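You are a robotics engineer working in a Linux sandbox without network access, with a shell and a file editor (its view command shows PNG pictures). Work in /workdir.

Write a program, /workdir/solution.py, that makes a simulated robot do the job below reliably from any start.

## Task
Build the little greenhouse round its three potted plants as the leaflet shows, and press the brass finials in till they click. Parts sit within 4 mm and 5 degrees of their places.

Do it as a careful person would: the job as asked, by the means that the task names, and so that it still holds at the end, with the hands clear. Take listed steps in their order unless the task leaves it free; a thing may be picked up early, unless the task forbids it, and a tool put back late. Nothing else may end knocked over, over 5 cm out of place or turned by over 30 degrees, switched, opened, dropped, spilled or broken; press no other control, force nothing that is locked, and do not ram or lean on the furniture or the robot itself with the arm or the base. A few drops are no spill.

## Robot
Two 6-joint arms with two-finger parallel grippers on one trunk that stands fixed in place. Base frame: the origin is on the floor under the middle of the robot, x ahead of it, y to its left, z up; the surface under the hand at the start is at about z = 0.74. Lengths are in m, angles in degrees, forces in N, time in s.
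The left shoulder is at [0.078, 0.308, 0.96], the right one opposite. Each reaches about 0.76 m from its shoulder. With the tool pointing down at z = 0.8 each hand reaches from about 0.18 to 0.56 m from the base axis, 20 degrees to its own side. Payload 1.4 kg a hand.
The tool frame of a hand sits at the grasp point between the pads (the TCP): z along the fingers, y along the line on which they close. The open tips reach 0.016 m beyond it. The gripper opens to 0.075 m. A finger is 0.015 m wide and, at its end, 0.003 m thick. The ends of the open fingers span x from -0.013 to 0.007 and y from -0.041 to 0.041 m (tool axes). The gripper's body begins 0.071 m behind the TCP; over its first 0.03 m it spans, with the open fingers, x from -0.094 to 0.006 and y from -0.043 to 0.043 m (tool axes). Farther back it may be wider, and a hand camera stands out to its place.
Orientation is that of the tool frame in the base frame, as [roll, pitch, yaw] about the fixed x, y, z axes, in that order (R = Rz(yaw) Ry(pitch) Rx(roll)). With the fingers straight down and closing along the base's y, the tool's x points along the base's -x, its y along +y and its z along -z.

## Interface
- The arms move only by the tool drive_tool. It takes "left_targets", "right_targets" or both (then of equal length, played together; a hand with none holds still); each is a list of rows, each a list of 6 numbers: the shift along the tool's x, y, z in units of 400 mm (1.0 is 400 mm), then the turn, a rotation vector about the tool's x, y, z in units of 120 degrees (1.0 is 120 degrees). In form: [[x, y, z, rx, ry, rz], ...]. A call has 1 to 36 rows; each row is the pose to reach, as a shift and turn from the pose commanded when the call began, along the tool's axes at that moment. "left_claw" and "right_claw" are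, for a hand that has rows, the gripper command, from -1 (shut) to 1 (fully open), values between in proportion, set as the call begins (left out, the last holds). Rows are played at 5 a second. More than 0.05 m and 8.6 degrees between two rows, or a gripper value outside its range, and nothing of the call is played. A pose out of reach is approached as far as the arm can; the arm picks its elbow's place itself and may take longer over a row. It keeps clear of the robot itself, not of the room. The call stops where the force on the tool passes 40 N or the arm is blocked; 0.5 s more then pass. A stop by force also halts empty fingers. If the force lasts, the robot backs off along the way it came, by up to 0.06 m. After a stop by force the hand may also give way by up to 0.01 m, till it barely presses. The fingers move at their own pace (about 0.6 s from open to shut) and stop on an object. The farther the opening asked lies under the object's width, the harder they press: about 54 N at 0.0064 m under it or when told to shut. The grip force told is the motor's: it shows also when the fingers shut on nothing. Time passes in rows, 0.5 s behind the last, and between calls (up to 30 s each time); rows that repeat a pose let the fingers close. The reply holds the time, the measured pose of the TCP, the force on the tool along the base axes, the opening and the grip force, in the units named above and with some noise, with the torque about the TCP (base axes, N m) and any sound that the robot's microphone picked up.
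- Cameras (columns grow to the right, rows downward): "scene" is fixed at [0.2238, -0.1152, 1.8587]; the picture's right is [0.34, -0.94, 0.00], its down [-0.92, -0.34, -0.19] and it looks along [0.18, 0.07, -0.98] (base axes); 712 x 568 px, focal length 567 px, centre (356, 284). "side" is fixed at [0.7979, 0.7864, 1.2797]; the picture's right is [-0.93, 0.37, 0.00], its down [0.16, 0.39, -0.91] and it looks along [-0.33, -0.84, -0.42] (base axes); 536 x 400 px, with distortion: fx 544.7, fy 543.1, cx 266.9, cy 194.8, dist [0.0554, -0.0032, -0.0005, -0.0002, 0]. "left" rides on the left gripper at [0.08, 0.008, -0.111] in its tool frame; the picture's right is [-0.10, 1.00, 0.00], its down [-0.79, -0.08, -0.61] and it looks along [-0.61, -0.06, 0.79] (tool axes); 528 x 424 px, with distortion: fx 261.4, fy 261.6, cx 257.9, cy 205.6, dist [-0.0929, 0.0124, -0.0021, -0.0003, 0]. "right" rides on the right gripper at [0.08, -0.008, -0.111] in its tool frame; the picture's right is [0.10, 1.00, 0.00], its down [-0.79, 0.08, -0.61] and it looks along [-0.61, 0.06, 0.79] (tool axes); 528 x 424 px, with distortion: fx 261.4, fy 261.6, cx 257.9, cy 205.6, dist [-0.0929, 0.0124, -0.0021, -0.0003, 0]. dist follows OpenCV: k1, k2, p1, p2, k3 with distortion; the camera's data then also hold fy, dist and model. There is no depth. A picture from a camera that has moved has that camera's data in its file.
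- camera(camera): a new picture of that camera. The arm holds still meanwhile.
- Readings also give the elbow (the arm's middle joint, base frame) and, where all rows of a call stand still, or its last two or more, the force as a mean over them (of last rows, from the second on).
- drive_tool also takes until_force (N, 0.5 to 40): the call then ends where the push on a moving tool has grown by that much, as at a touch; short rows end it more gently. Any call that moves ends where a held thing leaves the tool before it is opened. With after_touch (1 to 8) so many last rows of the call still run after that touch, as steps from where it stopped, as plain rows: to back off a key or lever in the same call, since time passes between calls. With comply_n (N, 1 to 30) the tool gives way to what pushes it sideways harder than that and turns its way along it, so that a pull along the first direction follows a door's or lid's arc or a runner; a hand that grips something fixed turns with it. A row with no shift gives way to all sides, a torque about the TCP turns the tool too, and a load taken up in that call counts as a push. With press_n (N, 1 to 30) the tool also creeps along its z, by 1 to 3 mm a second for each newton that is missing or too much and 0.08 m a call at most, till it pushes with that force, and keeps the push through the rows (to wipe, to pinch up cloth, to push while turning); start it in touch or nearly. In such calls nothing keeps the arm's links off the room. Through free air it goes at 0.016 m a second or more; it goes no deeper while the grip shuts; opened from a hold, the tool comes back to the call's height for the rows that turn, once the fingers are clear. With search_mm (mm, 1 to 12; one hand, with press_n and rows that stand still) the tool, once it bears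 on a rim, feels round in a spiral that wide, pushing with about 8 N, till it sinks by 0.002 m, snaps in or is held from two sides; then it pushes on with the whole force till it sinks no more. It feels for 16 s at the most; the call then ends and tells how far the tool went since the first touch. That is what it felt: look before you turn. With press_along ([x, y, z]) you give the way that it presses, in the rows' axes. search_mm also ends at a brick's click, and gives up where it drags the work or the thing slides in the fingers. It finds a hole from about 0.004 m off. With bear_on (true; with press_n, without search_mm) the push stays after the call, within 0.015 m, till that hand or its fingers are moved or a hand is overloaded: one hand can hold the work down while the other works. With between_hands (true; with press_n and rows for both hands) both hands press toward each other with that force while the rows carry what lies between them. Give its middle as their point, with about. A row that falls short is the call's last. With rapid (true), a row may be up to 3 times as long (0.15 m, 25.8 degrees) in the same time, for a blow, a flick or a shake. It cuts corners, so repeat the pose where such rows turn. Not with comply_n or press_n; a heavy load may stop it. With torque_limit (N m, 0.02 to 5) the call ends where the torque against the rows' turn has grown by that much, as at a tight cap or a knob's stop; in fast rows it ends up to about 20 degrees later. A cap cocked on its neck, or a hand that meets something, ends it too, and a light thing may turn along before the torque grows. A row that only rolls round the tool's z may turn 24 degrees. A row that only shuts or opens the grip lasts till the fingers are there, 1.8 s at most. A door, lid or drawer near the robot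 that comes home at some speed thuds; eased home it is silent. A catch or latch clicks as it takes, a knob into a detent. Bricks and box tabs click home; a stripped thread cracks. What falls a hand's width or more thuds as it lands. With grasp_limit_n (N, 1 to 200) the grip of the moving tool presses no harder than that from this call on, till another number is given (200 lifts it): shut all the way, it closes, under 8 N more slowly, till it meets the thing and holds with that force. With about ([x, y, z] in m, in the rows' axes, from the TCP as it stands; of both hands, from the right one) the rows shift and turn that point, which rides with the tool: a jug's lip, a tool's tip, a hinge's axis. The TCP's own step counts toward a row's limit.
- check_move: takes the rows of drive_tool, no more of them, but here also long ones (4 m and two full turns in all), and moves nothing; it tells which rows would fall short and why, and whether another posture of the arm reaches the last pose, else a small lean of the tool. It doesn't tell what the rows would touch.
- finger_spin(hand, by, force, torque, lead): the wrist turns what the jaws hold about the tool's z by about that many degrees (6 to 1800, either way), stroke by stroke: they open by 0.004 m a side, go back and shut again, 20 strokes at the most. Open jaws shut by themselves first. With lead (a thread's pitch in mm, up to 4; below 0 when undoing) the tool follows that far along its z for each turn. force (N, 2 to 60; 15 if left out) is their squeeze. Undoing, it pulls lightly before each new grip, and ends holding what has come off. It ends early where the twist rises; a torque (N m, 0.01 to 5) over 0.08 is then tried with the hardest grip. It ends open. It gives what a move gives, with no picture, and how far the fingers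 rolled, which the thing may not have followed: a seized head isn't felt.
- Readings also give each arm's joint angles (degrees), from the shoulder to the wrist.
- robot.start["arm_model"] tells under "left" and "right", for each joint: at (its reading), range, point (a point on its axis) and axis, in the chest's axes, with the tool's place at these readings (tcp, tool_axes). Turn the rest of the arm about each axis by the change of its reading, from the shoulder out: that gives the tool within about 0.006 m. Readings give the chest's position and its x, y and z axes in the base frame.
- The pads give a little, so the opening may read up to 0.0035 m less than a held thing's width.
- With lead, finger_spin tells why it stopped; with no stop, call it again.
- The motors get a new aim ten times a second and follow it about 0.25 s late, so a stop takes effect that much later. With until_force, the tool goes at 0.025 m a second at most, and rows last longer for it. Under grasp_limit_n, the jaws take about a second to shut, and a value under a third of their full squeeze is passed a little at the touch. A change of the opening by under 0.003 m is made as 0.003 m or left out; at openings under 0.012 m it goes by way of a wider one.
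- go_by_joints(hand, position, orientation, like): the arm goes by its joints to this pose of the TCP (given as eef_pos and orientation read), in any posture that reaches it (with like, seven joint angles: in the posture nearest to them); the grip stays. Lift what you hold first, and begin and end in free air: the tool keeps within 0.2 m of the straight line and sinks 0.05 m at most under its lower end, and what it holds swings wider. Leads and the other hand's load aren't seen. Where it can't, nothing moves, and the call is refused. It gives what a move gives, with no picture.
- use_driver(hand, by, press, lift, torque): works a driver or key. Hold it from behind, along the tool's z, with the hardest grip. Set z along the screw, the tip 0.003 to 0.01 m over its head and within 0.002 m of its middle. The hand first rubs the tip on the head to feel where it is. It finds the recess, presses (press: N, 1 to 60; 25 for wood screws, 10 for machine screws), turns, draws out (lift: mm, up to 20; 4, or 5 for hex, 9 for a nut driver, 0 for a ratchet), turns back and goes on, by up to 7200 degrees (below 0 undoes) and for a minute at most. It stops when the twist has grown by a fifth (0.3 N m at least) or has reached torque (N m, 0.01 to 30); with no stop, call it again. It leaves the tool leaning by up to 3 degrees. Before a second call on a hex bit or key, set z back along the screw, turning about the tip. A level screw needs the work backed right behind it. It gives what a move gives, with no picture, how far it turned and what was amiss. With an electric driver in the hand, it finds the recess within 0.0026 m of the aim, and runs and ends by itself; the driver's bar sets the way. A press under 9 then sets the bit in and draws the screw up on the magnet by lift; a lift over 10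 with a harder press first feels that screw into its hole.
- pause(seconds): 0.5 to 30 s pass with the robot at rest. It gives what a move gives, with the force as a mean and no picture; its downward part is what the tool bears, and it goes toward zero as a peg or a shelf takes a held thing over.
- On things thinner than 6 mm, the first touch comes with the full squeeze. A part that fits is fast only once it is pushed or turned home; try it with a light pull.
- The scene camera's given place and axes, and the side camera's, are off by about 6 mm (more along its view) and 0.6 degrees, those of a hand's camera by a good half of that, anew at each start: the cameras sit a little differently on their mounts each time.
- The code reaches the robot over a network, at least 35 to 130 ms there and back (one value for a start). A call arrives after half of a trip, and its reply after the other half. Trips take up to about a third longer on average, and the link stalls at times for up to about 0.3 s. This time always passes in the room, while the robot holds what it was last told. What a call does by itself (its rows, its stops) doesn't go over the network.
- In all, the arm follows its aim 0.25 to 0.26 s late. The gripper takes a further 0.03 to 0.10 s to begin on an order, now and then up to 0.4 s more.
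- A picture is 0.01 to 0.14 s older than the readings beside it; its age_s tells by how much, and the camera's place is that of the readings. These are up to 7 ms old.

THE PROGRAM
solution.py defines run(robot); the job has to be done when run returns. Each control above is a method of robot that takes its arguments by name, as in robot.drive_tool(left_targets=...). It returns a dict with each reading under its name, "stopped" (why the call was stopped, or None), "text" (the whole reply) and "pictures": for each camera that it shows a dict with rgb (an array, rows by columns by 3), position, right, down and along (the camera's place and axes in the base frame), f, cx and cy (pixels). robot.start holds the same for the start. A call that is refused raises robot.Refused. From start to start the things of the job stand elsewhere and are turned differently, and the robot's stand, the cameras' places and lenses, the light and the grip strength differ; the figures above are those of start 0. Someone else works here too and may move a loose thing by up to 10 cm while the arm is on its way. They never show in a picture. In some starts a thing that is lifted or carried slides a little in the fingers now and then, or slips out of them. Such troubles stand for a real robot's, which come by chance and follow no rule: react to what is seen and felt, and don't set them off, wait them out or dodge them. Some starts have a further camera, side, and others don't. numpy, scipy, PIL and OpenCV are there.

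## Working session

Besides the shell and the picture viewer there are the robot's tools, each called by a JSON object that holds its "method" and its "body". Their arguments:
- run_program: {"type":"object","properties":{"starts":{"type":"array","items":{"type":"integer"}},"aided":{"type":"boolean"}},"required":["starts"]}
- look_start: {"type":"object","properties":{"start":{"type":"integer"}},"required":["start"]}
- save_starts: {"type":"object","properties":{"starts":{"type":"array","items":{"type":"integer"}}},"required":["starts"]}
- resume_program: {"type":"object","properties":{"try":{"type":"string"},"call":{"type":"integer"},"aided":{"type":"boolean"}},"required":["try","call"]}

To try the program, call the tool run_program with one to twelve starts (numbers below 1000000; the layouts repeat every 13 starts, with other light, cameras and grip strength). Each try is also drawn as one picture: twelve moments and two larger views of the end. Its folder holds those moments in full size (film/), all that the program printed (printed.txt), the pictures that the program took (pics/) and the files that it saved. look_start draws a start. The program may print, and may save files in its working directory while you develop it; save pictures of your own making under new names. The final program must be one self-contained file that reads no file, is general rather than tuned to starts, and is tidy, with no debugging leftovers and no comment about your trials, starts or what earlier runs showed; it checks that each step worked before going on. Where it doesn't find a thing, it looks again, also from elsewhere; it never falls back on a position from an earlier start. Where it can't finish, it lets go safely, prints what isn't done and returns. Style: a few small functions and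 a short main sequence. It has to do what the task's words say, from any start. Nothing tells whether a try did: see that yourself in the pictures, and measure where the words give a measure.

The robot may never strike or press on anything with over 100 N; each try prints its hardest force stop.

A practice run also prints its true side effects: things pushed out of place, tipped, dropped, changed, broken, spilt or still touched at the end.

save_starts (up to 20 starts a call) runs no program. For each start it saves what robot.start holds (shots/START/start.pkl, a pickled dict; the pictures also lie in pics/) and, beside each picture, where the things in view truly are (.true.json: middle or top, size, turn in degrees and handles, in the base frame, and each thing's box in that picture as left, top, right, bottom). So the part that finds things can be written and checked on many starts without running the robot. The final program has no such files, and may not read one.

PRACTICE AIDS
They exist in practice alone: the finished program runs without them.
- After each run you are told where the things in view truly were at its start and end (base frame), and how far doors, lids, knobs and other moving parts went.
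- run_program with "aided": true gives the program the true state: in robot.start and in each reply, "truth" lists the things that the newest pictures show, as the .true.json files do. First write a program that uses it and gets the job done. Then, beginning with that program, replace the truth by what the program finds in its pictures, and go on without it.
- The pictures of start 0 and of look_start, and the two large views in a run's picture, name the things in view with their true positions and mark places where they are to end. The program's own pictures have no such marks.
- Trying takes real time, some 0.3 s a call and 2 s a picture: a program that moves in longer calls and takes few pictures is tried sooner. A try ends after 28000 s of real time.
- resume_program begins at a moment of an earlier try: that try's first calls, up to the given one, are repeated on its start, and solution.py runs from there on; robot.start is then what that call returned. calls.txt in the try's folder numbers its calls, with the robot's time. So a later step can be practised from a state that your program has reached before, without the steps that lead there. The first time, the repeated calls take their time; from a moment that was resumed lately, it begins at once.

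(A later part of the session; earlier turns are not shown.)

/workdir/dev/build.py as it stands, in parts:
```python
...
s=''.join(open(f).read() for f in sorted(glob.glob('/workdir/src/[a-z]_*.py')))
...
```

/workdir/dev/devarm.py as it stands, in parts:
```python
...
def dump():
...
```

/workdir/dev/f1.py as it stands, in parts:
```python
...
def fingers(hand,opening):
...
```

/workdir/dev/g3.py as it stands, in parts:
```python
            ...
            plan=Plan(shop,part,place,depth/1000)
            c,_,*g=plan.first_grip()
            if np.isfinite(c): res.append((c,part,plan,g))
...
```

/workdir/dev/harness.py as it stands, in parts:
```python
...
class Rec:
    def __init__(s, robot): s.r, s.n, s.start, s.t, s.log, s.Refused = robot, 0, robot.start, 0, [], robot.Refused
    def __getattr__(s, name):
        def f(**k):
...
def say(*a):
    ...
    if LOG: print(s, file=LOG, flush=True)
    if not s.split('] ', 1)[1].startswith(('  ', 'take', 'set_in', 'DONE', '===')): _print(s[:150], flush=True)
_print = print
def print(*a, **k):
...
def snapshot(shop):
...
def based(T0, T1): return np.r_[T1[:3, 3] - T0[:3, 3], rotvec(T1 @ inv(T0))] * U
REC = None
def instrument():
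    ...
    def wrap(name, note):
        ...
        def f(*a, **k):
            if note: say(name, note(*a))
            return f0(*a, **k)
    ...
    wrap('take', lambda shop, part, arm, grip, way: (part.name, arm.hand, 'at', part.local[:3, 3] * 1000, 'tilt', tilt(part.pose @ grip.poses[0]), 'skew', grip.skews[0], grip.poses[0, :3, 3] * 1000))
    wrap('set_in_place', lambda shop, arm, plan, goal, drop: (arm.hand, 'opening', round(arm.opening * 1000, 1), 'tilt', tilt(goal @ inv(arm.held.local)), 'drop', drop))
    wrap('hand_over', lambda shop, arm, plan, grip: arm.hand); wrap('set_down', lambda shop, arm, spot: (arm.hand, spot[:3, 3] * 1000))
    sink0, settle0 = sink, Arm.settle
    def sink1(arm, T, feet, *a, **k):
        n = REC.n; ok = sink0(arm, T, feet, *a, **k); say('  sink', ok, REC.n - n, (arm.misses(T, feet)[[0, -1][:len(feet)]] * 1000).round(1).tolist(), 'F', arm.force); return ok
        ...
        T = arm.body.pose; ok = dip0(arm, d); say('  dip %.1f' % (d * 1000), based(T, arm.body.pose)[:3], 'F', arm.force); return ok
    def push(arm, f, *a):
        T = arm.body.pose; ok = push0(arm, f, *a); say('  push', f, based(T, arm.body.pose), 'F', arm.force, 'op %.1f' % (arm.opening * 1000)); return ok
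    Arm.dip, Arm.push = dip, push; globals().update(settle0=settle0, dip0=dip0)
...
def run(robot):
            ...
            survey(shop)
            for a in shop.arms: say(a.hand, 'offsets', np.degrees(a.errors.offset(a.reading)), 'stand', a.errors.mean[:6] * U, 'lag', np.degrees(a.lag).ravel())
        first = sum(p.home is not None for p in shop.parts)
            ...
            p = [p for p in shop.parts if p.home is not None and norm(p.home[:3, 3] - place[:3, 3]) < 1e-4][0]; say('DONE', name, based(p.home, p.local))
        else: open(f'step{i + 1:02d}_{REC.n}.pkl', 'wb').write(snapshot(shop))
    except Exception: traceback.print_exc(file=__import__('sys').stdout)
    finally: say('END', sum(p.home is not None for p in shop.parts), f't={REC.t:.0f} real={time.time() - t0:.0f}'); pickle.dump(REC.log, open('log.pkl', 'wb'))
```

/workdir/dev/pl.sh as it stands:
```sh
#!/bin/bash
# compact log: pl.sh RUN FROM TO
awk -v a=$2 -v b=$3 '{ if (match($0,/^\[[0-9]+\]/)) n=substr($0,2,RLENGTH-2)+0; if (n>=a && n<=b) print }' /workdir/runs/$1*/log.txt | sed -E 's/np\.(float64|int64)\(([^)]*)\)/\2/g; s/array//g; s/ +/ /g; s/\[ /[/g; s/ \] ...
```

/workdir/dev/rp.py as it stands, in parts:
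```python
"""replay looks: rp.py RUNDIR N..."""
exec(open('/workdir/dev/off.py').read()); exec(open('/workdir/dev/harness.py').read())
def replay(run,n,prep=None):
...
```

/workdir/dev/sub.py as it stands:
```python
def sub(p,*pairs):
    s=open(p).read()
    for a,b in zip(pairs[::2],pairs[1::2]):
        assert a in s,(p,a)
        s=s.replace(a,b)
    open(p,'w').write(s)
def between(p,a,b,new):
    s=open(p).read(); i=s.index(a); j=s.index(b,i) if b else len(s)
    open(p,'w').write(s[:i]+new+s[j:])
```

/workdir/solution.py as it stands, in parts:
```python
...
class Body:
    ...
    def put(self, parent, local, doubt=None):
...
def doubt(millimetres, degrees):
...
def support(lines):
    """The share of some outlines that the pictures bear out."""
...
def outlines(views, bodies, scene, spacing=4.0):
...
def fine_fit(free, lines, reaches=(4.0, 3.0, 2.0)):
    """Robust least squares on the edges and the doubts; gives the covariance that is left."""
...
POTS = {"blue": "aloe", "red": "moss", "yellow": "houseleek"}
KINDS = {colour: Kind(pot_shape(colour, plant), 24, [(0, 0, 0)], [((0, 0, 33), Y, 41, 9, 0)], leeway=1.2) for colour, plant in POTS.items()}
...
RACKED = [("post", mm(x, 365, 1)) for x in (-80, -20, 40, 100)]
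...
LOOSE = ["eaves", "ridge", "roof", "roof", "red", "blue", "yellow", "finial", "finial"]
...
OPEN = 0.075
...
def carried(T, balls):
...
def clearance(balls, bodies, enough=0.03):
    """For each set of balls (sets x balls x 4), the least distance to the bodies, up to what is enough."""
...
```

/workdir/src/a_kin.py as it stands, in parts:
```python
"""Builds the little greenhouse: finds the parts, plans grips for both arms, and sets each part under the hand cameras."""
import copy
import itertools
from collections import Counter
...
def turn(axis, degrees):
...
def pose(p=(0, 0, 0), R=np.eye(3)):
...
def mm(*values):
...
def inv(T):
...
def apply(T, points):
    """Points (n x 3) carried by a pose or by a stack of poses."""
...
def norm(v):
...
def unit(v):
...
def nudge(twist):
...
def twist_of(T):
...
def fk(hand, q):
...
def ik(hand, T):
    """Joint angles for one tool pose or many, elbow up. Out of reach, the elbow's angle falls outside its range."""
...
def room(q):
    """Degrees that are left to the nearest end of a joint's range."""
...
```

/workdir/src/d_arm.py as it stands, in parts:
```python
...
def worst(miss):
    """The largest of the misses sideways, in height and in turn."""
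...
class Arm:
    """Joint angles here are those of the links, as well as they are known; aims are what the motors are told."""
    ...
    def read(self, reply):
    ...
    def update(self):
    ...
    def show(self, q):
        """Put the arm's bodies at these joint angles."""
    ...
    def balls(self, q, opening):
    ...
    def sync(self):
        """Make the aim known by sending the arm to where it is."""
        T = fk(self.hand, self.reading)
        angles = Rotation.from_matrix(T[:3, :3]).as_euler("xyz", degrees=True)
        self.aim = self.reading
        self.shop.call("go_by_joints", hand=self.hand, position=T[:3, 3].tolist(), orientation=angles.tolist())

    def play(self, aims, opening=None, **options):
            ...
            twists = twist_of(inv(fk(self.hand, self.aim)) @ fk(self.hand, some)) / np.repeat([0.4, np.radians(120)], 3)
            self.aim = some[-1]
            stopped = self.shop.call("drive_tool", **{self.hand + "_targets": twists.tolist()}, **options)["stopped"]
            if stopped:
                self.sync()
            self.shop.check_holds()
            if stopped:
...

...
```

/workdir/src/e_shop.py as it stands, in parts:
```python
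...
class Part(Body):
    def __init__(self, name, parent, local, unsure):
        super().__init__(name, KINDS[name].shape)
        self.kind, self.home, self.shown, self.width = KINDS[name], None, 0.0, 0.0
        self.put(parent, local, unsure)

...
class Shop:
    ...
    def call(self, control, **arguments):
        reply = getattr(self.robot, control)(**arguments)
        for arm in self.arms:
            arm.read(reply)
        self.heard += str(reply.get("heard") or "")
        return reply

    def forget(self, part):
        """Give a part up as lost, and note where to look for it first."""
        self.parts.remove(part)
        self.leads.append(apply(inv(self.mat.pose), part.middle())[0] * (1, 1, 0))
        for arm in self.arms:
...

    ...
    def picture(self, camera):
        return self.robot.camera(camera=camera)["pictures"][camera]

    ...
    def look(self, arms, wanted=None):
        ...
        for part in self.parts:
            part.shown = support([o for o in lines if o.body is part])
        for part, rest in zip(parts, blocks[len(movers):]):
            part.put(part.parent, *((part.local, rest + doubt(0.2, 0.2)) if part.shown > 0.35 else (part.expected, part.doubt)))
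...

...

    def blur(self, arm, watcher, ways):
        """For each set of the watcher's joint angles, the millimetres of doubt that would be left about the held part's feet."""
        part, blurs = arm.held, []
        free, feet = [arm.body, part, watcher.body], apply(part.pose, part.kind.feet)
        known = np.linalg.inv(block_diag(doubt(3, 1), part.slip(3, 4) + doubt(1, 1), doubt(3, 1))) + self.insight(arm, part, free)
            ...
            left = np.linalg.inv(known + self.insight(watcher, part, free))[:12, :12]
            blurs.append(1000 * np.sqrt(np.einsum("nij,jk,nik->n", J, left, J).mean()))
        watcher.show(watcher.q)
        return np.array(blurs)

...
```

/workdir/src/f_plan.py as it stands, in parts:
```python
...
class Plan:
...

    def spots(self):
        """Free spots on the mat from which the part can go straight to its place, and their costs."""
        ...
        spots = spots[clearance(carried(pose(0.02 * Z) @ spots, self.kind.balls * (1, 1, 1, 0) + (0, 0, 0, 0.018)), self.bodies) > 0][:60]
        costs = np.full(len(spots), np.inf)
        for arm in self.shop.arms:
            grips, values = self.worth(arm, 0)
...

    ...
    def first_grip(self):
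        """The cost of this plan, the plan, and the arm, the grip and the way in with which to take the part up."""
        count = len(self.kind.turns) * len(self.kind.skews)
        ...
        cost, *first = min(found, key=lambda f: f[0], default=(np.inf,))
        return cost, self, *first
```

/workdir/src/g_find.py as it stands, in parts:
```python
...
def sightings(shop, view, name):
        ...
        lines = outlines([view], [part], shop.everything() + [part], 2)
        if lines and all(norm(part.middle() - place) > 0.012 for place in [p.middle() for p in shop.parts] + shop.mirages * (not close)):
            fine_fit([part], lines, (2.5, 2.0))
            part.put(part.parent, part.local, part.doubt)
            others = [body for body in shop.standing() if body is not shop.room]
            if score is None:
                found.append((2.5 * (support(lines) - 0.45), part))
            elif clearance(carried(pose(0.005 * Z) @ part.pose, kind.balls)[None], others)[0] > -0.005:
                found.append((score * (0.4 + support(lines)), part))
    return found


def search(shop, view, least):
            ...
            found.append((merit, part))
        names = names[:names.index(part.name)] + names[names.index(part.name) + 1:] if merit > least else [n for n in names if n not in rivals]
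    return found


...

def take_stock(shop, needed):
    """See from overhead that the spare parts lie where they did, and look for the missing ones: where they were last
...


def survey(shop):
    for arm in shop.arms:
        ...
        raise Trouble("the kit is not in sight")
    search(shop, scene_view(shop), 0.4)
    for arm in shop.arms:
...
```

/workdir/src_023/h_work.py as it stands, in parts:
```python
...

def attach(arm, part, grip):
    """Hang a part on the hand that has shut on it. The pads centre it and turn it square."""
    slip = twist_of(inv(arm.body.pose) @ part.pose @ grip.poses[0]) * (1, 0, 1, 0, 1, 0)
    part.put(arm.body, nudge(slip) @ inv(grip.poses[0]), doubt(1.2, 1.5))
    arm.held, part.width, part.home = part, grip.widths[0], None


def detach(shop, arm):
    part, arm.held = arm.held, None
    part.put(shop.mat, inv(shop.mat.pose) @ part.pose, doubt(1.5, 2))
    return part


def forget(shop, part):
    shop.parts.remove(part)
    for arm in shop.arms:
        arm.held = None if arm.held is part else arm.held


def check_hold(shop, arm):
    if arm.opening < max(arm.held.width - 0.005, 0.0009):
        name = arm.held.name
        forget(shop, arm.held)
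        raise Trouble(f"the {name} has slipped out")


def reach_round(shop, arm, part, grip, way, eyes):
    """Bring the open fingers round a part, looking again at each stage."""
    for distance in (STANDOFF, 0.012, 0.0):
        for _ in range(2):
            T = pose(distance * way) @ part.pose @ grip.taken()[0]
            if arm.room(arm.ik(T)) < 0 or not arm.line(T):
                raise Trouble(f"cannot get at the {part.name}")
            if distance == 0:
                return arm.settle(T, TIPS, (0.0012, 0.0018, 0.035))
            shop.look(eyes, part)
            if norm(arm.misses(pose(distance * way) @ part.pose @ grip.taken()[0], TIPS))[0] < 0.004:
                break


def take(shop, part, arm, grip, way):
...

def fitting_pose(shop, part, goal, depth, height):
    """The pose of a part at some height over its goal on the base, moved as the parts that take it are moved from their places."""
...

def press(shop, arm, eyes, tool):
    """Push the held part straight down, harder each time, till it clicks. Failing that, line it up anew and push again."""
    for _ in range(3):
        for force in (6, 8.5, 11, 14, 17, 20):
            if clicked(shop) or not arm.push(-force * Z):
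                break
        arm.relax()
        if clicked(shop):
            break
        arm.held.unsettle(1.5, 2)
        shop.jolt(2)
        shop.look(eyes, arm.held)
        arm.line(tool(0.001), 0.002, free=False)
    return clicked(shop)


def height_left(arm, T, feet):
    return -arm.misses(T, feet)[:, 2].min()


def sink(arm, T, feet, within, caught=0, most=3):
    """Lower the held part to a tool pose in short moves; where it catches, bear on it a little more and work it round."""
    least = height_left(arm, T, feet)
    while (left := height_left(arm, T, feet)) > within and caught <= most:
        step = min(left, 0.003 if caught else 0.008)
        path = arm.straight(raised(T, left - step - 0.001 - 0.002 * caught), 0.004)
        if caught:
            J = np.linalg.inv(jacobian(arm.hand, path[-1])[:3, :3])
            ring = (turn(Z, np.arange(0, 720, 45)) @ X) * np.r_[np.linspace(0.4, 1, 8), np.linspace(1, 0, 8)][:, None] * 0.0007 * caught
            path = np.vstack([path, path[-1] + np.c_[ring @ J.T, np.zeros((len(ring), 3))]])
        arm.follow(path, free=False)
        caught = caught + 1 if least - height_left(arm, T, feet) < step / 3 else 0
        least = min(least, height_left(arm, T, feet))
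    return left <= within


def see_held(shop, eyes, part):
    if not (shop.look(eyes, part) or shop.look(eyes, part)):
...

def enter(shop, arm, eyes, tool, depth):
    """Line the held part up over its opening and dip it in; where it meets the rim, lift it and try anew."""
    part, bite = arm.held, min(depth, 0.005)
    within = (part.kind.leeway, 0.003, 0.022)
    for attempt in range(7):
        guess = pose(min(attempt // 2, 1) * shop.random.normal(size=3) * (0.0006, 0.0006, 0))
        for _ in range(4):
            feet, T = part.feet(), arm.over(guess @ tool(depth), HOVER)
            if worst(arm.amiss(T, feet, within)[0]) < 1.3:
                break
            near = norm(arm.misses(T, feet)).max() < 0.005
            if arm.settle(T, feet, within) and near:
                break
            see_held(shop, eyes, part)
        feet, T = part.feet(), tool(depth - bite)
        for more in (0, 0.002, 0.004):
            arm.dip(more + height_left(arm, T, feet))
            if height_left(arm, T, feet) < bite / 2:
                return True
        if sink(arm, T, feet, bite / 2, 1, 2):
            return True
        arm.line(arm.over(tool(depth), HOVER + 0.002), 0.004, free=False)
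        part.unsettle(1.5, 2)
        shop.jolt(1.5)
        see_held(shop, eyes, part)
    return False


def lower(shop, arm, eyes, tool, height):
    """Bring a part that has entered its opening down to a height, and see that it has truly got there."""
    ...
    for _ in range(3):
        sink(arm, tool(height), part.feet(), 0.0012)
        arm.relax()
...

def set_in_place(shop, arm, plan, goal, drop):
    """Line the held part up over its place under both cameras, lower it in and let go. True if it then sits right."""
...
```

```bash
cd /workdir; cat > /tmp/ed3.py <<'EOF'
exec(open('/workdir/dev/sub.py').read())
sub('src/g_find.py','''        if lines and all(norm(part.middle() - place) > 0.012 for place in [p.middle() for p in shop.parts] + shop.mirages * (not close)):
            fine_fit([part], lines, (2.5, 2.0))
            part.put(part.parent, part.local, part.doubt)
            others = [body for body in shop.standing() if body is not shop.room]
            if score is None:
                found.append((2.5 * (support(lines) - 0.45), part))
            elif clearance(carried(pose(0.005 * Z) @ part.pose, kind.balls)[None], others)[0] > -0.005:
                found.append((score * (0.4 + support(lines)), part))
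''','''        if lines and all(norm(part.middle() - place) > 0.012 for place in [p.middle() for p in shop.parts] + shop.mirages):
            fine_fit([part], lines, (2.5, 2.0))
            part.put(part.parent, part.local, part.doubt)
            borne, others = support(lines), [body for body in shop.standing() if body is not shop.room]
            part.plain = 0 if close else borne
            if score is None:
                found.append((2.5 * (borne - 0.45), part))
            elif borne > 0.5 * close and clearance(carried(pose(0.005 * Z) @ part.pose, kind.balls)[None], others)[0] > -0.005:
                found.append((score * (0.4 + borne), part))
''',
'''        names = names[:names.index(part.name)] + names[names.index(part.name) + 1:] if merit > least else [n for n in names if n not in rivals]
''','''            names.remove(part.name)
        else:
            names = [name for name in names if name not in rivals]
''','search(shop, scene_view(shop), 0.4)','search(shop, scene_view(shop), 0.3)')
between('src/g_find.py','def take_stock','def survey','''def follow_leads(shop):
    while shop.leads:
        peer(shop, shop.leads.pop())


def take_stock(shop, needed):
    """See from overhead that the spare parts lie where they did, and look for the missing ones: where they were last
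    known to be, from overhead, and at last all over the mat."""
    follow_leads(shop)
    shop.clear_away()
    view = scene_view(shop)
    for part in [p for p in shop.parts if p.name in LOOSE and p.home is None]:
        before, part.plain = part.plain, support(outlines([view], [part], shop.everything(), 2))
        if part.plain < 0.75 * before - 0.15:
            shop.forget(part)
    for merit, part in search(shop, view, 0.1):
        if merit < 0.3:
            shop.forget(part)
    follow_leads(shop)
    if missing(shop) != shop.given_up or not spare(shop, needed):
        for y, x in itertools.product((420, 270, 120, -30, -180, -330), (-180, 10)):
            peer(shop, mm(x, y, 0))
        shop.mirages = [] if missing(shop) else shop.mirages
    shop.given_up = missing(shop)


''')
sub('src/e_shop.py','''self.kind, self.home, self.shown, self.width = KINDS[name], None, 0.0, 0.0
''','''self.kind, self.home, self.width = KINDS[name], None, 0.0
        self.shown = self.due = self.plain = 0.0  # share of its edges in the last look, their number, and the share from overhead
''',
'''            part.shown = support([o for o in lines if o.body is part])
''','''            own = [o for o in lines if o.body is part]
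            part.shown, part.due = support(own), sum(o.worth.sum() for o in own)
''',
'''        reply = getattr(self.robot, control)(**arguments)
        for arm in self.arms:
            arm.read(reply)
''','''        try:
            reply = getattr(self.robot, control)(**arguments)
        except self.robot.Refused as reason:
            raise Trouble(f"the robot refuses: {reason}") from None
        for arm in self.arms if control != "camera" else ():
            arm.read(reply)
''','return self.robot.camera(camera=camera)["pictures"][camera]','return self.call("camera", camera=camera)["pictures"][camera]')
sub('src/d_arm.py','''        T = fk(self.hand, self.reading)
        angles = Rotation.from_matrix(T[:3, :3]).as_euler("xyz", degrees=True)
        self.aim = self.reading
        self.shop.call("go_by_joints", hand=self.hand, position=T[:3, 3].tolist(), orientation=angles.tolist())
''','''        here, T = self.reading, fk(self.hand, self.reading)
        angles = Rotation.from_matrix(T[:3, :3]).as_euler("xyz", degrees=True)
        with contextlib.suppress(Trouble):
            self.shop.call("go_by_joints", hand=self.hand, position=T[:3, 3].tolist(), orientation=angles.tolist())
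            self.aim = here
''','''            self.aim = some[-1]
            stopped = self.shop.call("drive_tool", **{self.hand + "_targets": twists.tolist()}, **options)["stopped"]
            if stopped:
''','''            stopped = self.shop.call("drive_tool", **{self.hand + "_targets": twists.tolist()}, **options)["stopped"]
            self.aim = self.reading if stopped else some[-1]
            if stopped:
''')
sub('src/a_kin.py','import copy\n','import contextlib\nimport copy\n')
between('src/f_plan.py','    def spots','        costs = np.full(len(spots), np.inf)\n        for arm','''    def free_spots(self, attitude):
        """Random poses of the part on the mat, in this attitude, that keep well away from all else."""
        random, count, shape = self.shop.random, 400, self.kind.shape
        middle = np.c_[random.uniform((-0.19, -0.33), (0.06, 0.33), (count, 2)), np.full(count, ((shape.middle - shape.corners) @ attitude[2]).max())]
        spots = pose(middle, turn(Z, random.uniform(0, 360, count)) @ attitude) @ pose(-shape.middle)
        on_mat = np.all(np.abs(apply(spots, self.kind.balls[:, :3])[..., :2] - mm(-35, 0)) < mm(172, 392), (1, 2))
        spots = self.shop.mat.pose @ spots[on_mat]
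        return spots[clearance(carried(pose(0.02 * Z) @ spots, self.kind.balls * (1, 1, 1, 0) + (0, 0, 0, 0.018)), self.bodies) > 0][:60]

    def refuge(self, arm):
        """Where to lay the held part when it can't be built in: at rest if the grip allows, else as low as it goes."""
        leans = [turn(Y, lean) @ self.kind.rests[0] @ T[:3, :3] for lean in range(0, 91, 15) for T in self.kind.turns[::max(1, len(self.kind.turns) // 4)]]
        for spots in (self.free_spots(attitude) for attitude in leans):
            costs = ease(arm, pose(0.003 * Z) @ spots @ inv(self.part.local), self.part.width + 0.011, self.bodies)
            if np.isfinite(costs).any():
                return spots[costs.argmin()]
        raise Trouble(f"there is no room to lay the {self.name} down")

    def spots(self):
        """Free spots on the mat from which the part can go straight to its place, and their costs."""
        spots = self.free_spots(self.kind.rests[0])
''')

between('src/h_work.py','def attach','def fitting_pose','''def attach(arm, part, grip):
    """Hang a part on the hand that has shut on it. The pads centre it and turn it square."""
    slip = twist_of(inv(arm.body.pose) @ part.pose @ grip.poses[0]) * (1, 0, 1, 0, 1, 0)
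    part.put(arm.body, nudge(slip) @ inv(grip.poses[0]), doubt(1.2, 1.5))
    arm.held, part.width, part.home, part.plain = part, grip.widths[0], None, 0.0


def reach_round(shop, arm, part, grip, way, eyes):
    """Bring the open fingers round a part, looking again at each stage."""
    target = lambda distance: pose(distance * way) @ part.pose @ grip.taken()[0]
    for distance in (STANDOFF, 0.012, 0.0):
        for _ in range(2):
            if arm.room(arm.ik(target(distance))) < 0 or not arm.line(target(distance)):
                raise Trouble(f"the {part.name} is out of reach")
            if distance == 0:
                arm.settle(target(0), TIPS, (0.0012, 0.0018, 0.035))
                break
            if not shop.look(eyes, part) and part.due > 25 and distance == STANDOFF:
                raise Trouble(f"the {part.name} no longer shows")
            if norm(arm.misses(target(distance), TIPS))[0] < 0.004:
                break
    if norm(arm.misses(target(0), TIPS))[0] > 0.004:
        raise Trouble(f"the fingers do not get round the {part.name}")


def shut(shop, arm, grip):
    """Shut the fingers. If what they meet is not as wide as it should be, open them again and say False."""
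    width, skew = grip.widths[0], abs(grip.skews[0])
    arm.grip(0.0, 25 if skew else 200)
    if max(width - 0.004, 0.0009) < arm.opening < width + 0.003 + 0.0004 * skew:
        return True
    arm.grip(max(grip.opening()[0], min(arm.opening + 0.01, OPEN)))
    shop.draw_off(arm)
    return False


def take(shop, part, arm, grip, way):
    """Pick a part up, unless it turns out to lie so differently that the grip has to be chosen anew."""
    opening, before = grip.opening()[0], part.pose
    starts = arm.ik(pose(np.array([[0.03], [0.015], [0]]) * unit(way + Z) + STANDOFF * way) @ part.pose @ grip.taken()[0])
    gaps = np.where(arm.room(starts) > 2, shop.gaps(arm, starts, opening, shop.standing()), -1)
    shop.go(arm, starts[np.minimum(gaps, 0.015).argmax()], opening)
    if not (shop.look([arm], part) or shop.look([arm], part)):
        shop.forget(part)
        raise Trouble(f"the {part.name} is not where it was seen")
    if norm(apply(part.pose, part.kind.feet) - apply(before, part.kind.feet)).max() > 0.008:
        return
    reach_round(shop, arm, part, grip, way, [arm])
    if not shut(shop, arm, grip):
        shop.forget(part)
        raise Trouble(f"the fingers have missed the {part.name}")
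    attach(arm, part, grip)
    arm.line(highest(shop, arm, arm.body.pose, (0.05, 0.04, 0.032)), 0.008)
    if grip.skews[0]:
        arm.grip(0.0)


def let_go(shop, arm):
    part, arm.held = arm.held, None
    arm.relax()
    arm.grip(min(part.width + 0.011, OPEN))
    part.put(shop.mat, inv(shop.mat.pose) @ part.pose, doubt(1.5, 2))
    shop.draw_off(arm)


''')
between('src/h_work.py','def press','def see_held','''def press(shop, arm, eyes, tool):
    """Push the held part straight down, harder each time, till it clicks. Failing that, line it up anew and push again."""
    for most in (14, 20, 30):
        for force in np.linspace(6, most, 4):
            if clicked(shop) or not arm.push(force, arm.held.feet(), 0.12 * (force > 12)):
                break
        arm.relax()
        if clicked(shop):
            break
        arm.held.unsettle(1.5, 2)
        shop.jolt(2)
        shop.look(eyes, arm.held)
        arm.line(tool(0.001), 0.002, free=False)
    return clicked(shop)


def height_left(arm, T, feet):
    return -arm.misses(T, feet)[:, 2].min()


def sink(arm, T, feet, within, force, caught=0):
    """Lower the held part to a tool pose in short moves. Where it catches, bear on it with a sway, up to this force."""
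    least = height_left(arm, T, feet)
    while (left := height_left(arm, T, feet)) > within and caught <= (3 if force else 1):
        step = min(left, 0.003 if caught else 0.008)
        if caught < 2:
            arm.follow(arm.straight(raised(T, left - step - 0.001 - 0.002 * caught), 0.004), free=False)
        else:
            arm.push(force * (caught - 1) / 2, feet, 0.3)
            arm.relax()
        caught = caught + 1 if least - height_left(arm, T, feet) < step / 3 else 0
        least = min(least, height_left(arm, T, feet))
    return left <= within


''')
between('src/h_work.py','def enter','def lower','''def enter(shop, arm, eyes, tool, depth):
    """Line the held part up over its opening and dip it in; where it meets the rim, lift it and try a little aside."""
    part, bite, bearing = arm.held, min(depth, 0.005), shop.random.uniform(0, 360)
    within = (part.kind.leeway, 0.003, 0.022)
    for attempt, aside in enumerate((0, 0, 0.001, 0.001, 0.001)):
        guess = pose(turn(Z, bearing + 120 * attempt) @ X * aside)
        for _ in range(4):
            feet, T = part.feet(), arm.over(guess @ tool(depth), HOVER)
            if worst(arm.amiss(T, feet, within)[0]) < 1.3:
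                break
            near = norm(arm.misses(T, feet)).max() < 0.005
            if arm.settle(T, feet, within) and near:
                break
            see_held(shop, eyes, part)
        feet, T = part.feet(), tool(depth - bite)
        for more in (0, 0.002, 0.004):
            arm.dip(more + height_left(arm, T, feet))
            if height_left(arm, T, feet) < bite / 2:
                return True
        if sink(arm, T, feet, bite / 2, part.kind.force, 2):
            return True
        arm.line(arm.over(tool(depth), HOVER + 0.002), 0.004, free=False)
        part.unsettle(1.5, 2)
        shop.jolt(1.5)
        see_held(shop, eyes, part)
    return False


''')
sub('src/h_work.py','sink(arm, tool(height), part.feet(), 0.0012)','sink(arm, tool(height), part.feet(), 0.0012, part.kind.force)')
between('src/h_work.py','def set_in_place',None,'''def post_watcher(shop, arm, tool, depth):
    """Bring the other hand's camera to where it adds most to the sight of the held part's feet. Gives the arms to look from."""
    part, other = arm.held, shop.other(arm)
    points = np.vstack([apply(tool(depth + h) @ part.local, part.kind.feet) for h in (0, 0.012)] + [apply(tool(depth) @ part.local, part.shape.middle)])
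    ghosts = arm.bodies + [b for h in (0, depth / 2) for b in arm.ghost(tool(h))] + arm.ghost(tool(0) @ pose(-STANDOFF * Z))
    judge = lambda ways: 3 * np.log(shop.blur(arm, tool(depth + HOVER), ways))
    return [arm] + [other] * shop.watch(other, points, ghosts, judge=judge)


def set_in_place(shop, arm, depth, goal, drop):
    """Line the held part up over its place under both cameras, lower it in and let go."""
    part = arm.held
    tool = lambda height: fitting_pose(shop, part, goal, depth, height) @ inv(part.local)
    shop.go(arm, arm.ik(highest(shop, arm, tool(depth), (0.03, 0.022, 0.015))))
    eyes, feet = post_watcher(shop, arm, tool, depth), part.feet()
    part.unsettle(2.5, 3.5)
    see_held(shop, eyes, part)
    if norm(part.feet() - feet).max() > 0.006:
        return
    inside = guide_in(shop, arm, eyes, tool, depth, drop)
    if part.name == "finial":
        inside = clicked(shop) or (inside and press(shop, arm, eyes, tool))
    if not inside:
        arm.line(tool(depth + 0.015), 0.006, free=False)
        arm.grip(0.0)
        shop.jolt(3)
        raise Trouble(f"the {part.name} does not go in")
    let_go(shop, arm)
    part.put(shop.base, inv(shop.base.pose) @ fitting_pose(shop, part, goal, depth, 0), doubt(1.5, 1.5))
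    shop.jolt(1.5)
    if not shop.look(eyes, part):
        shop.forget(part)
        raise Trouble(f"the {part.name} does not show at its place")


def set_down(shop, arm, spot):
    """Lay the held part on a free spot of the mat."""
    part = arm.held
    shop.go(arm, arm.ik(raised(spot, 0.025) @ inv(part.local)))
    part.unsettle(2.5, 3.5)
    shop.look([arm], part)
    T, middle = spot @ inv(part.local), apply(part.local, part.shape.middle)
    arm.line(raised(T, 0.006), free=False)
    sink(arm, T, middle, 0.001, 0)
    if height_left(arm, T, middle) > 0.007:
        arm.line(raised(T, 0.03), free=False)
        raise Trouble(f"something is in the way of laying the {part.name} down")
    let_go(shop, arm)
    part.put(shop.mat, *lying(part.shape, *apply(part.local, part.shape.middle)[0, :2], (inv(shop.mat.pose) @ spot)[:3, :3]))


def meeting(shop, arm, plan, grip):
    """Joint angles at which an arm offers its part, and those from which the other comes to take it with this grip."""
    part, other = arm.held, shop.other(arm)
    meetings = plan.meetings(arm, 3000)
    takes = meetings @ part.local @ grip.poses[0]
    poses = [(arm, meetings), (arm, meetings @ pose(-0.05 * Z)), (other, takes), (other, takes @ pose(-0.05 * Z))]
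    left = np.min([a.room(a.ik(T)) for a, T in poses], 0)
    costs = np.where(left > 4, 6 * norm(arm.ik(meetings) - arm.q) - np.minimum(left, 25) + 8 * arm.qualms(meetings), np.inf)
    if part.name in POTS:
        costs += 200 * (1 - (meetings @ part.local)[:, 2, 2])
    for i in best_few(costs, 60):
        q = np.array([a.ik(T[i]) for a, T in poses])
        gaps = shop.gaps(arm, q[:2], arm.opening, shop.standing()), shop.gaps(other, q[2:], 0.03, shop.standing())
        if np.min(gaps) > 0.025 and shop.gaps(other, q[2:], 0.03, arm.ghost(meetings[i])).min() > 0.008:
            return q[0], q[3]
    raise Trouble("the hands find no place to meet")


def hand_over(shop, arm, plan, grip):
    """Pass the held part to the other hand."""
    part, other = arm.held, shop.other(arm)
    offer, approach = meeting(shop, arm, plan, grip)
    shop.go(arm, offer)
    shop.go(other, approach, grip.opening()[0])
    part.unsettle(2.5, 3.5)
    see_held(shop, [other, arm], part)
    reach_round(shop, other, part, grip, -other.body.pose[:3, 2], [other, arm])
    if not shut(shop, other, grip):
        raise Trouble(f"the {other.hand} hand has missed the {part.name}")
    opening, arm.held = min(part.width + 0.016, OPEN), None
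    attach(other, part, grip)
    arm.grip(opening)
    arm.line(arm.body.pose @ pose(-0.05 * Z))
    shop.park(arm)


# ---------------------------------------------------------------- the steps of the leaflet

def fetch(shop, name, place, depth):
    """Pick up the spare part of a name that is easiest to bring to a place."""
    if not spare(shop, name):
        raise Trouble(f"no {name} is in sight")
    cost, part, *first = min((Plan(shop, part, place, depth).first_grip() for part in spare(shop, name)), key=lambda f: f[0])
    if not np.isfinite(cost):
        shop.forget(part)
        raise Trouble(f"no grip on the {name} leads to its place")
    take(shop, part, *first)


def carry_on(shop, arm, place, depth):
    """Take the held part one stage nearer to its place."""
    plan = Plan(shop, arm.held, place, depth)
    _, what, how = plan.onward(arm, held_grip(arm))[0]
    if what == "place":
        set_in_place(shop, arm, depth, *how)
    elif what == "pass":
        hand_over(shop, arm, plan, how)
    else:
        set_down(shop, arm, how if what else plan.refuge(arm))


def seated(shop, name, place):
    """Whether a spare part has been seen to sit at this place. It then counts as built in."""
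    for part, goal in itertools.product(spare(shop, name), place @ KINDS[name].turns):
        if part.parent is shop.base and (name != "finial" or clicked(shop)):
            if norm(apply(part.local, part.shape.corners) - apply(goal, part.shape.corners)).max() < 0.0036:
                part.home = goal
                return True
    return False


def fit(shop, name, place, depth):
    """Do one step of the leaflet, trying again after whatever goes wrong. True if the part sits."""
    shop.berths[len(RACKED):], shop.heard = [(name, shop.base, place)], ""
    for arm in shop.arms:
        arm.shunned.clear()
    for _ in range(24):
        try:
            if arm := next((a for a in shop.arms if a.held), None):
                carry_on(shop, arm, place, depth)
            else:
                take_stock(shop, name)
                if not seated(shop, name, place):
                    fetch(shop, name, place, depth)
        except Trouble as trouble:
            print(f"Trying again: {trouble}.")
            for arm in shop.arms:
                arm.shunned.append(arm.body.pose)
        if any(p.home is not None and norm(p.home[:3, 3] - place[:3, 3]) < 0.001 for p in shop.parts) or seated(shop, name, place):
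            return True
    return False


def stand_down(shop):
    """Lay down whatever is still held, and take the hands away."""
    for _ in range(4):
        with contextlib.suppress(Trouble):
            for arm in shop.arms:
                if arm.held:
                    set_down(shop, arm, Plan(shop, arm.held, np.eye(4), 0).refuge(arm))
            return shop.clear_away()
''')
sub('src/f_plan.py','return cost, self, *first','return cost, self.part, *first','"""The cost of this plan, the plan, and the arm,','"""The cost of this plan, the part, and the arm,')
sub('src/e_shop.py','''    def blur(self, arm, watcher, ways):
        """For each set of the watcher's joint angles, the millimetres of doubt that would be left about the held part's feet."""
        part, blurs = arm.held, []
''','''    def blur(self, arm, T, ways):
        """For each set of joint angles of the other arm, the doubt that a look would leave about the feet of a part held at a pose."""
        part, watcher, blurs = arm.held, self.other(arm), []
        arm.show(arm.ik(T))
''','''        watcher.show(watcher.q)
        return np.array(blurs)''','''        for each in self.arms:
            each.show(each.q)
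        return np.array(blurs)''','blurs.append(1000 * np.sqrt(','blurs.append(np.sqrt(')
sub('dev/harness.py',"lambda shop, arm, plan, goal, drop:","lambda shop, arm, depth, goal, drop:",
"for a in shop.arms: say(a.hand, 'offsets'","for a in shop.arms: say('  ', a.hand, 'offsets'",
"    def push(arm, f, *a):\n        T = arm.body.pose; ok = push0(arm, f, *a); say('  push', f, based(T, arm.body.pose),","    def push(arm, f, *a):\n        T = arm.body.pose; ok = push0(arm, f, *a); say('  push', f, based(T, arm.body.pose),",
"        else: open(f'step{i + 1:02d}_{REC.n}.pkl', 'wb').write(snapshot(shop))\n","        else: open(f'step{i + 1:02d}_{REC.n}.pkl', 'wb').write(snapshot(shop))\n        stand_down(shop)\n",
"    sink0, settle0 = sink, Arm.settle\n","""    wrap('peer', lambda shop, spot: (missing(shop), spot[:2] * 1000) if missing(shop) else None)
    search0, blur0, stock0 = search, Shop.blur, take_stock
    def search1(shop, view, least):
        blob = snapshot(shop); names = missing(shop); F = search0(shop, view, least)
        if names:
            say('  search', view.eye.name, names, [(p.name, round(float(m), 2), (p.local[:3, 3] * 1000).round().tolist()) for m, p in F])
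            pic = list(REC.last['pictures'].values())[0]; pickle.dump((blob, view.eye.name, {**pic, 'rgb': cv2.imencode('.png', pic['rgb'])[1]}), open(f'search{REC.n:04d}.pkl', 'wb'))
        return F
    def blur(shop, *a):
        t = time.process_time(); b = blur0(shop, *a); say('  blur', (np.sort(b)[[0, len(b) // 2, -1]] * 1000).round(2).tolist(), '%.1fs' % (time.process_time() - t)); return b
    def stock(shop, name):
        stock0(shop, name); say('  stock', ' '.join('%s %.2f' % (p.name[:2], p.plain) for p in shop.parts if p.home is None and p.name in LOOSE))
    globals().update(search=search1, take_stock=stock); Shop.blur = blur
    sink0, settle0 = sink, Arm.settle
""","if note: say(name, note(*a))","if note and note(*a): say(name, note(*a))",
"startswith(('  ', 'take', 'set_in', 'DONE', '==='))","startswith(('  ', 'take', 'set_', 'hand_', 'DONE', '===', 'peer', 'REPLY drive_tool None snap'))",
"s.start, s.t, s.log, s.Refused = robot, 0, robot.start, 0, [], robot.Refused","s.start, s.t, s.log, s.Refused = robot, 0, robot.start, 0, [], robot.Refused")
EOF
python /tmp/ed3.py; python dev/build.py dev/harness.py; python -m pyflakes solution.py 2>/dev/null | head; sed -i 's/c,_,\*g=plan.first_grip()/c,_,*g=plan.first_grip()/' dev/g3.py; (timeout 560 python dev/g3.py 0 4 > /tmp/o1 2>&1 &  timeout 560 python dev/g3.py 3 9 > /tmp/o2 2>&1; wait); cat /tmp/o1 /tmp/o2
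```

```text
START 0 [ 0.56 -0.12] | red 5.7l t23 >park 4.3 | post 9.2r t68 >place 6.2 t68 | post 8.3l t68 >place 6.1 t68 | wide 21.9l t45 skew8 >pass 20.4 >pass 15.8 >place 11.3 t90 drop18 | wide 12.0l t68 skew-16 >place 5.2 t68 drop9 | narrow 7.2l t45 >pass 7.2 >place 2.3 t23 drop9 | narrow 4.6l t53 >place 3.2 t53 | ridge 10.3r t67 >place 6.6 t68 | finial 5.8l t15 >place 4.5 t75 | finial 13.3r t53 >place 3.0 t38 | roof 4.6r t67 >place 1.2 t37 (42s)
START 4 [ 0.46 -0.07] | wide 5.0l t53 >place 3.6 t53 | MISSING finial (43s)
START 3 [0.56 0.04] | wide 19.8l t15 skew12 >pass 16.8 >place 12.6 t82 drop18 | wide 13.4l t53 skew-20 >place 3.6 t53 | narrow 4.9l t53 >place 3.4 t53 | narrow 11.1l t8 >pass 11.1 >pass 6.1 >place 1.6 t30 | ridge 6.9r t60 >place 5.0 t60 | finial 6.6l t15 >place 4.4 t75 | finial 7.1l t15 >place 6.0 t75 (38s)
START 9 [0.46 0.04] | finial 5.1l t30 >place 3.3 t60 | finial 8.8l t7 >park 7.0 (46s)
```

```bash
cd /workdir; cat > /tmp/ed4.py <<'EOF'
exec(open('/workdir/dev/sub.py').read())
sub('src/g_find.py','if lines and all(norm(part.middle() - place) > 0.012 for place in [p.middle() for p in shop.parts] + shop.mirages):',
'if lines and sum(norm(part.middle() - place) < 0.012 for place in 2 * [p.middle() for p in shop.parts] + shop.mirages) < 2:')
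sub('src/e_shop.py','''        """Give a part up as lost, and note where to look for it first."""
        self.parts.remove(part)
''','''        """Give a part up as lost, and note where to look for it first. What is given up twice at one spot is a mirage."""
        self.parts.remove(part)
        self.mirages += [part.middle()] * (part.parent is self.mat)
''')
EOF
python /tmp/ed4.py; echo '{"until": 5}' > dev/cfg.json; python dev/build.py dev/harness.py
```

```text
(no output)
```

{"method": "run_program", "body": {"starts": [4,3]}}

```text
start 4: the program ran to its end; ended at 2668 s after 1375 calls; force stops 0; side effects: gh pot2 on the floor; picture: runs/026_start4/film.png
truly, at the start (base frame, m): small aloe pot middle [0.358, -0.1, 0.778], turned -91.0 degrees; small moss pot middle [0.226, -0.097, 0.769], turned -84.0 degrees; small houseleek pot middle [0.248, 0.111, 0.778], turned 76.0 degrees; corner post middle [0.56, 0.3, 0.816], turned -90.0 degrees; corner post middle [0.5, 0.3, 0.816], turned -90.0 degrees; corner post middle [0.44, 0.3, 0.816], turned -90.0 degrees; corner post middle [0.38, 0.3, 0.816], turned -90.0 degrees; wide pane middle [0.57, 0.16, 0.798], turned -90.0 degrees; narrow pane middle [0.466, 0.16, 0.798], turned -90.0 degrees; wide pane middle [0.518, 0.16, 0.798], turned -90.0 degrees; narrow pane middle [0.414, 0.16, 0.798], turned -90.0 degrees; eaves frame middle [0.525, -0.32, 0.755], turned -90.0 degrees; ridge bar middle [0.347, -0.425, 0.758], turned 0.0 degrees; gable middle [0.355, 0.16, 0.776], turned -90.0 degrees; roof pane middle [0.42, -0.281, 0.758], turned 86.0 degrees; gable middle [0.295, 0.16, 0.776], turned -90.0 degrees
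truly, at the end (base frame, m): small aloe pot middle [0.462, -0.016, 0.799], turned 14.0 degrees; small moss pot middle [0.461, -0.066, 0.799], turned 61.0 degrees; small houseleek pot middle [0.059, 0.489, 0.021], turned -79.0 degrees; corner post middle [0.56, 0.3, 0.816], turned -90.0 degrees; corner post middle [0.5, 0.3, 0.816], turned -90.0 degrees; corner post middle [0.44, 0.3, 0.816], turned -90.0 degrees; corner post middle [0.38, 0.3, 0.816], turned -90.0 degrees; wide pane middle [0.57, 0.16, 0.798], turned -90.0 degrees; narrow pane middle [0.466, 0.16, 0.798], turned -90.0 degrees; wide pane middle [0.518, 0.16, 0.798], turned -90.0 degrees; narrow pane middle [0.414, 0.16, 0.798], turned -90.0 degrees; eaves frame middle [0.525, -0.32, 0.755], turned -90.0 degrees; ridge bar middle [0.347, -0.425, 0.758], turned 0.0 degrees; gable middle [0.355, 0.16, 0.776], turned -90.0 degrees; roof pane middle [0.42, -0.281, 0.758], turned 86.0 degrees; gable middle [0.295, 0.16, 0.776], turned -90.0 degrees
[144] REPLY drive_tool stopped in row 7 (right hand): the held thing left the tool; the commanded pose is now the measured one None
[145] REPLY go_by_joints None thud, thud
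[145] Trying again: the yellow has slipped out.
[202] Trying again: no yellow is in sight.
[255] Trying again: no yellow is in sight.
[308] Trying again: no yellow is in sight.
[361] Trying again: no yellow is in sight.
[414] Trying again: no yellow is in sight.
[467] Trying again: no yellow is in sight.
[520] Trying again: no yellow is in sight.
[573] Trying again: no yellow is in sight.
[628] Trying again: no yellow is in sight.
[679] Trying again: no yellow is in sight.
[732] Trying again: no yellow is in sight.
[788] Trying again: no yellow is in sight.
[841] Trying again: no yellow is in sight.
[892] Trying again: no yellow is in sight.
[945] Trying again: no yellow is in sight.
[998] Trying again: no yellow is in sight.
[1053] Trying again: no yellow is in sight.
[1104] Trying again: no yellow is in sight.
[1159] Trying again: no yellow is in sight.
[1212] Trying again: no yellow is in sight.
[1263] Trying again: no yellow is in sight.
[1317] Trying again: no yellow is in sight.
[1370] Trying again: no yellow is in sight.
[1370] FAILED
[1375] END 2 t=2668 real=1738

start 3: the program ran to its end; ended at 504 s after 293 calls; force stops 0; side effects: none; picture: runs/026_start3/film.png
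truly, at the start (base frame, m): small aloe pot middle [0.325, -0.042, 0.769], turned 122.0 degrees; small moss pot middle [0.35, 0.262, 0.778], turned -89.0 degrees; small houseleek pot middle [0.405, -0.034, 0.778], turned 113.0 degrees; corner post middle [0.66, 0.4, 0.816], turned -90.0 degrees; corner post middle [0.6, 0.4, 0.816], turned -90.0 degrees; corner post middle [0.54, 0.4, 0.816], turned -90.0 degrees; corner post middle [0.48, 0.4, 0.816], turned -90.0 degrees; wide pane middle [0.67, 0.26, 0.798], turned -90.0 degrees; narrow pane middle [0.566, 0.26, 0.798], turned -90.0 degrees; wide pane middle [0.618, 0.26, 0.798], turned -90.0 degrees; narrow pane middle [0.514, 0.26, 0.798], turned -90.0 degrees; eaves frame middle [0.637, -0.274, 0.755], turned 3.0 degrees; ridge bar middle [0.42, -0.321, 0.758], turned -3.0 degrees; gable middle [0.455, 0.26, 0.776], turned -90.0 degrees; roof pane middle [0.495, -0.19, 0.758], turned -90.0 degrees; gable middle [0.395, 0.26, 0.776], turned -90.0 degrees
truly, at the end (base frame, m): small aloe pot middle [0.56, 0.083, 0.799], turned -132.0 degrees; small moss pot middle [0.558, 0.036, 0.799], turned -120.0 degrees; small houseleek pot middle [0.561, -0.013, 0.799], turned 146.0 degrees; corner post middle [0.66, 0.4, 0.816], turned -90.0 degrees; corner post middle [0.6, 0.4, 0.816], turned -90.0 degrees; corner post middle [0.514, -0.045, 0.82], turned -180.0 degrees; corner post middle [0.606, -0.045, 0.82], turned -90.0 degrees; wide pane middle [0.67, 0.26, 0.798], turned -90.0 degrees; narrow pane middle [0.566, 0.26, 0.798], turned -90.0 degrees; wide pane middle [0.618, 0.26, 0.798], turned -90.0 degrees; narrow pane middle [0.514, 0.26, 0.798], turned -90.0 degrees; eaves frame middle [0.637, -0.274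, 0.755], turned 3.0 degrees; ridge bar middle [0.42, -0.321, 0.758], turned -3.0 degrees; gable middle [0.455, 0.26, 0.776], turned -90.0 degrees; roof pane middle [0.495, -0.19, 0.758], turned -90.0 degrees; gable middle [0.395, 0.26, 0.776], turned -90.0 degrees
[95] Trying again: no clear way for the left arm.
[113] Trying again: the blue does not go in.
[293] END 5 t=504 real=302
```

```bash
cd /workdir; bash dev/pl.sh 026_start4 38 150; python - <<'EOF'
import pickle,numpy as np
np.set_printoptions(precision=3,suppress=True,linewidth=200)
L=pickle.load(open('/workdir/runs/026_start4/log.pkl','rb'))
for n,name,k,r in L:
    if 138<=n<=146: print(n,name,len(k.get('right_targets',[])),r['time'],r['right_eef_pos'],r['right_orientation'],r['right_opening'],r['right_grasp_force'],r['right_force'])
EOF
```

```text
[38] left offsets [-0.3 0.1 0.1 1. 1.6 1.2] stand [2.5 2.4 -0.9 0 0 -0.1] lag [0.5 1.2 0.8 1.3 0.8 0.8 0.7 1. 1.5 1.2 0.8 0.9]
[38] right offsets [-1. 0.3 0.6 4. 2.3 -1.6] stand [14.8 -1. -0.3 0 0 0.3] lag [0.6 1.3 1. 1.1 1. 0.9 0.6 1.1 1.2 1.1 1. 1.]
[38] === 0 red t=68 real=35
[39] search scene camera ['finial'] [('finial', 0.11, [-294.0, -434.0, -3.0])]
[39] peer (['finial'], ([-283.9, -447.8]))
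[42] look r [2.7 2.3 0.7] 
[43] search eye ['finial'] []
[43] peer (['finial'], ([-180., 420]))
[46] look l [3.2 -1.5 1.6] 
[47] search eye ['finial'] []
[47] peer (['finial'], ([10., 420]))
[50] look l [1.8 -0.1 2.2] 
[51] search eye ['finial'] []
[51] peer (['finial'], ([-180., 270]))
[54] look l [1.7 1. 0.2] 
[55] search eye ['finial'] []
[55] peer (['finial'], ([10., 270]))
[58] look l [-1.4 1. -0.6] 
[59] search eye ['finial'] [('finial', 0.42, [-17.0, 215.0, 6.0])]
[59] stock ea 0.86 ri 0.97 ro 0.99 ro 0.86 re 0.57 ye 0.89 bl 0.90 fi 0.86 fi 0.00
[59] take ('red', 'right', 'at', ([-235. , -31.2, -9.1]), 'tilt', 15.0, 'skew', 0, ([1.7, -0.5, 39.8]))
[62] look r [5. 0.2 -0.3] red 0.92 [-0.1 -0.3 0 0 -0.2 -0.1]
[64] look r [0.2 -0.9 -0.4] red 0.84 [-0.1 0 0 0 -0.1 0.1]
[66] look r [0.3 -0.3 0] red 0.87 [-0.1 0.1 0 0.1 0.2 0]
[68] settle True 1 [0.2 0.7 0.2] [0.2 0.2 0.2] n 0.5 bend 112
[70] set_in_place ('right', 'opening', 40.5, 'tilt', 15.0, 'drop', 0.0)
[73] blur [1.07, 1.07, 1.07] 0.0s
[75] look r [2.8 0.3 0] l [-0.5 -0.1 -0.7] red 0.86 [-1.1 0.2 -0.1 0.2 0.8 -0.1]
[77] settle True 2 [1.5 0.9 2.5] [0.2 -0.4 0.2] n 0.8 bend 69
[79] look r [-0.5 -0.4 -0.9] l [0.1 -0.1 0.1] red 0.86 [-0.3 0 -0.1 0 0.4 -0.1]
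[80] dip 7.5 [-0.9 -1.4 -5.7] F [-1. -1.7 0.1]
[81] sink True 1 [[0.5, -1.0, -0.2]] F [-1.6 -0.2 2.4]
[84] look r [-0.9 -0.4 -0.1] l [0 -0.1 0] red 0.91 [-0.2 0 -0.1 0 0.4 -0.1]
[89] look r [0.8 0.1 0.3] l [0 -0.1 0.1] red 0.91 [1.1 -0.2 0.4 0.1 0.9 0]
[89] DONE red [-0.9 0.7 0.4 -0.5 -0.8 0]
[89] === 1 blue t=141 real=84
[94] stock ea 0.85 ri 0.97 ro 0.99 ro 0.85 ye 0.85 bl 0.89 fi 0.83 fi 0.38
[94] take ('blue', 'right', 'at', ([-102. , -35.3, 0]), 'tilt', 15.0, 'skew', 0, ([-1.8, 0 , 39.8]))
[97] look r [-0.8 0.1 -0.5] blue 0.85 [-0.1 -0.1 0 -0.1 0.2 0.2]
[99] look r [-0.2 0.2 0.1] blue 0.81 [-0.2 0 -0.1 0 0.1 0.1]
[101] look r [0.3 0 0.3] blue 0.89 [0 0 0 -0.1 0 0]
[104] settle True 2 [-0.3 0.2 0] [-0.2 0 0.2] n 0.3 bend 104
[106] set_in_place ('right', 'opening', 40.8, 'tilt', 15.0, 'drop', 0.0)
[109] blur [0.69, 0.74, 1.2] 0.5s
[113] look r [-0.4 -3. -1.] l [-2.1 1.2 -0.8] blue 0.77 [-1.6 -0.4 -0.2 -0.4 1.7 0.1]
[114] settle True 1 [0.6 0.6 -0.1] [0.6 0.1 0] n 0.7 bend 54
[116] look r [-0.6 0.1 0] l [-0.1 -0.1 0] blue 0.68 [0.1 -0.1 0 -0.1 0 0.1]
[117] dip 11.1 [-2. -1.4 -9.8] F [-3.2 -2.3 -0.1]
[119] sink True 2 [[-1.7, -2.4, 0.1]] F [1.7 1.5 4.7]
[122] look r [1. -1.5 0.3] l [-0.1 -0.1 -0.1] blue 0.67 [0.2 -0.1 0.1 -0.1 -0.3 0.1]
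[127] look r [-0.7 0.8 -0.2] l [-0.1 -0.1 0] blue 0.76 [0.5 -1.3 0 0.5 0.4 0]
[127] DONE blue [1.1 0.8 0 -0.5 0.3 0]
[127] === 2 yellow t=206 real=123
[133] stock ea 0.86 ri 0.97 ro 0.99 ro 0.86 ye 0.85 fi 0.89 fi 0.35
[133] take ('yellow', 'right', 'at', ([-212.3, 175.7, 0.2]), 'tilt', 15.0, 'skew', 0, ([-0.5, -1.8, 39.8]))
[136] look r [0.4 -2.8 -3.1] yellow 0.82 [0.2 -0.2 0 -0.2 -0.1 0.3]
[138] look r [1.3 -1.3 -0.6] yellow 0.77 [0 0 0.1 0 0 0.4]
[140] look r [0.6 -1. -0.6] yellow 0.79 [0 0 0.1 0 0 0.3]
[142] settle True 1 [-0.5 0.8 1.3] [0 0 0] n 0.7 bend 74
[144] REPLY drive_tool stopped in row 7 (right hand): the held thing left the tool; the commanded pose is now the measured one None
[145] REPLY go_by_joints None thud, thud
[145] Trying again: the yellow has slipped out.
[145] peer (['yellow'], ([-213.2, 174.7]))
[150] look l [1.7 2.6 -1.2] 
139 drive_tool 4 235.9 [0.2364, 0.1344, 0.8115] [-176.2, 20.0, -91.5] 0.0588 0.1 [0.1, 0.9, 1.3]
141 drive_tool 3 237.7 [0.2348, 0.1351, 0.7977] [-176.2, 19.3, -90.9] 0.0588 0.0 [-1.1, -3.6, 1.5]
142 drive_tool 2 238.7 [0.2361, 0.1373, 0.7998] [-175.9, 19.8, -90.8] 0.0588 0.1 [1.3, 2.2, -1.9]
143 drive_tool 2 240.4 [0.2356, 0.1386, 0.8001] [-175.8, 20.0, -90.6] 0.0402 58.8 [1.5, 1.6, -0.2]
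144 drive_tool 8 242.4 [0.237, 0.1354, 0.8464] [-176.1, 19.7, -90.9] 0.0 41.8 [0.4, -1.5, -1.7]
145 go_by_joints 0 243.2 [0.236, 0.1348, 0.8452] [-176.3, 19.5, -91.0] 0.0 41.7 [-0.1, 0.0, -0.5]
146 drive_tool 32 250.3 [0.2453, -0.5618, 1.0785] [-178.3, 26.7, 124.2] 0.0 40.9 [2.4, -3.0, 1.7]
```

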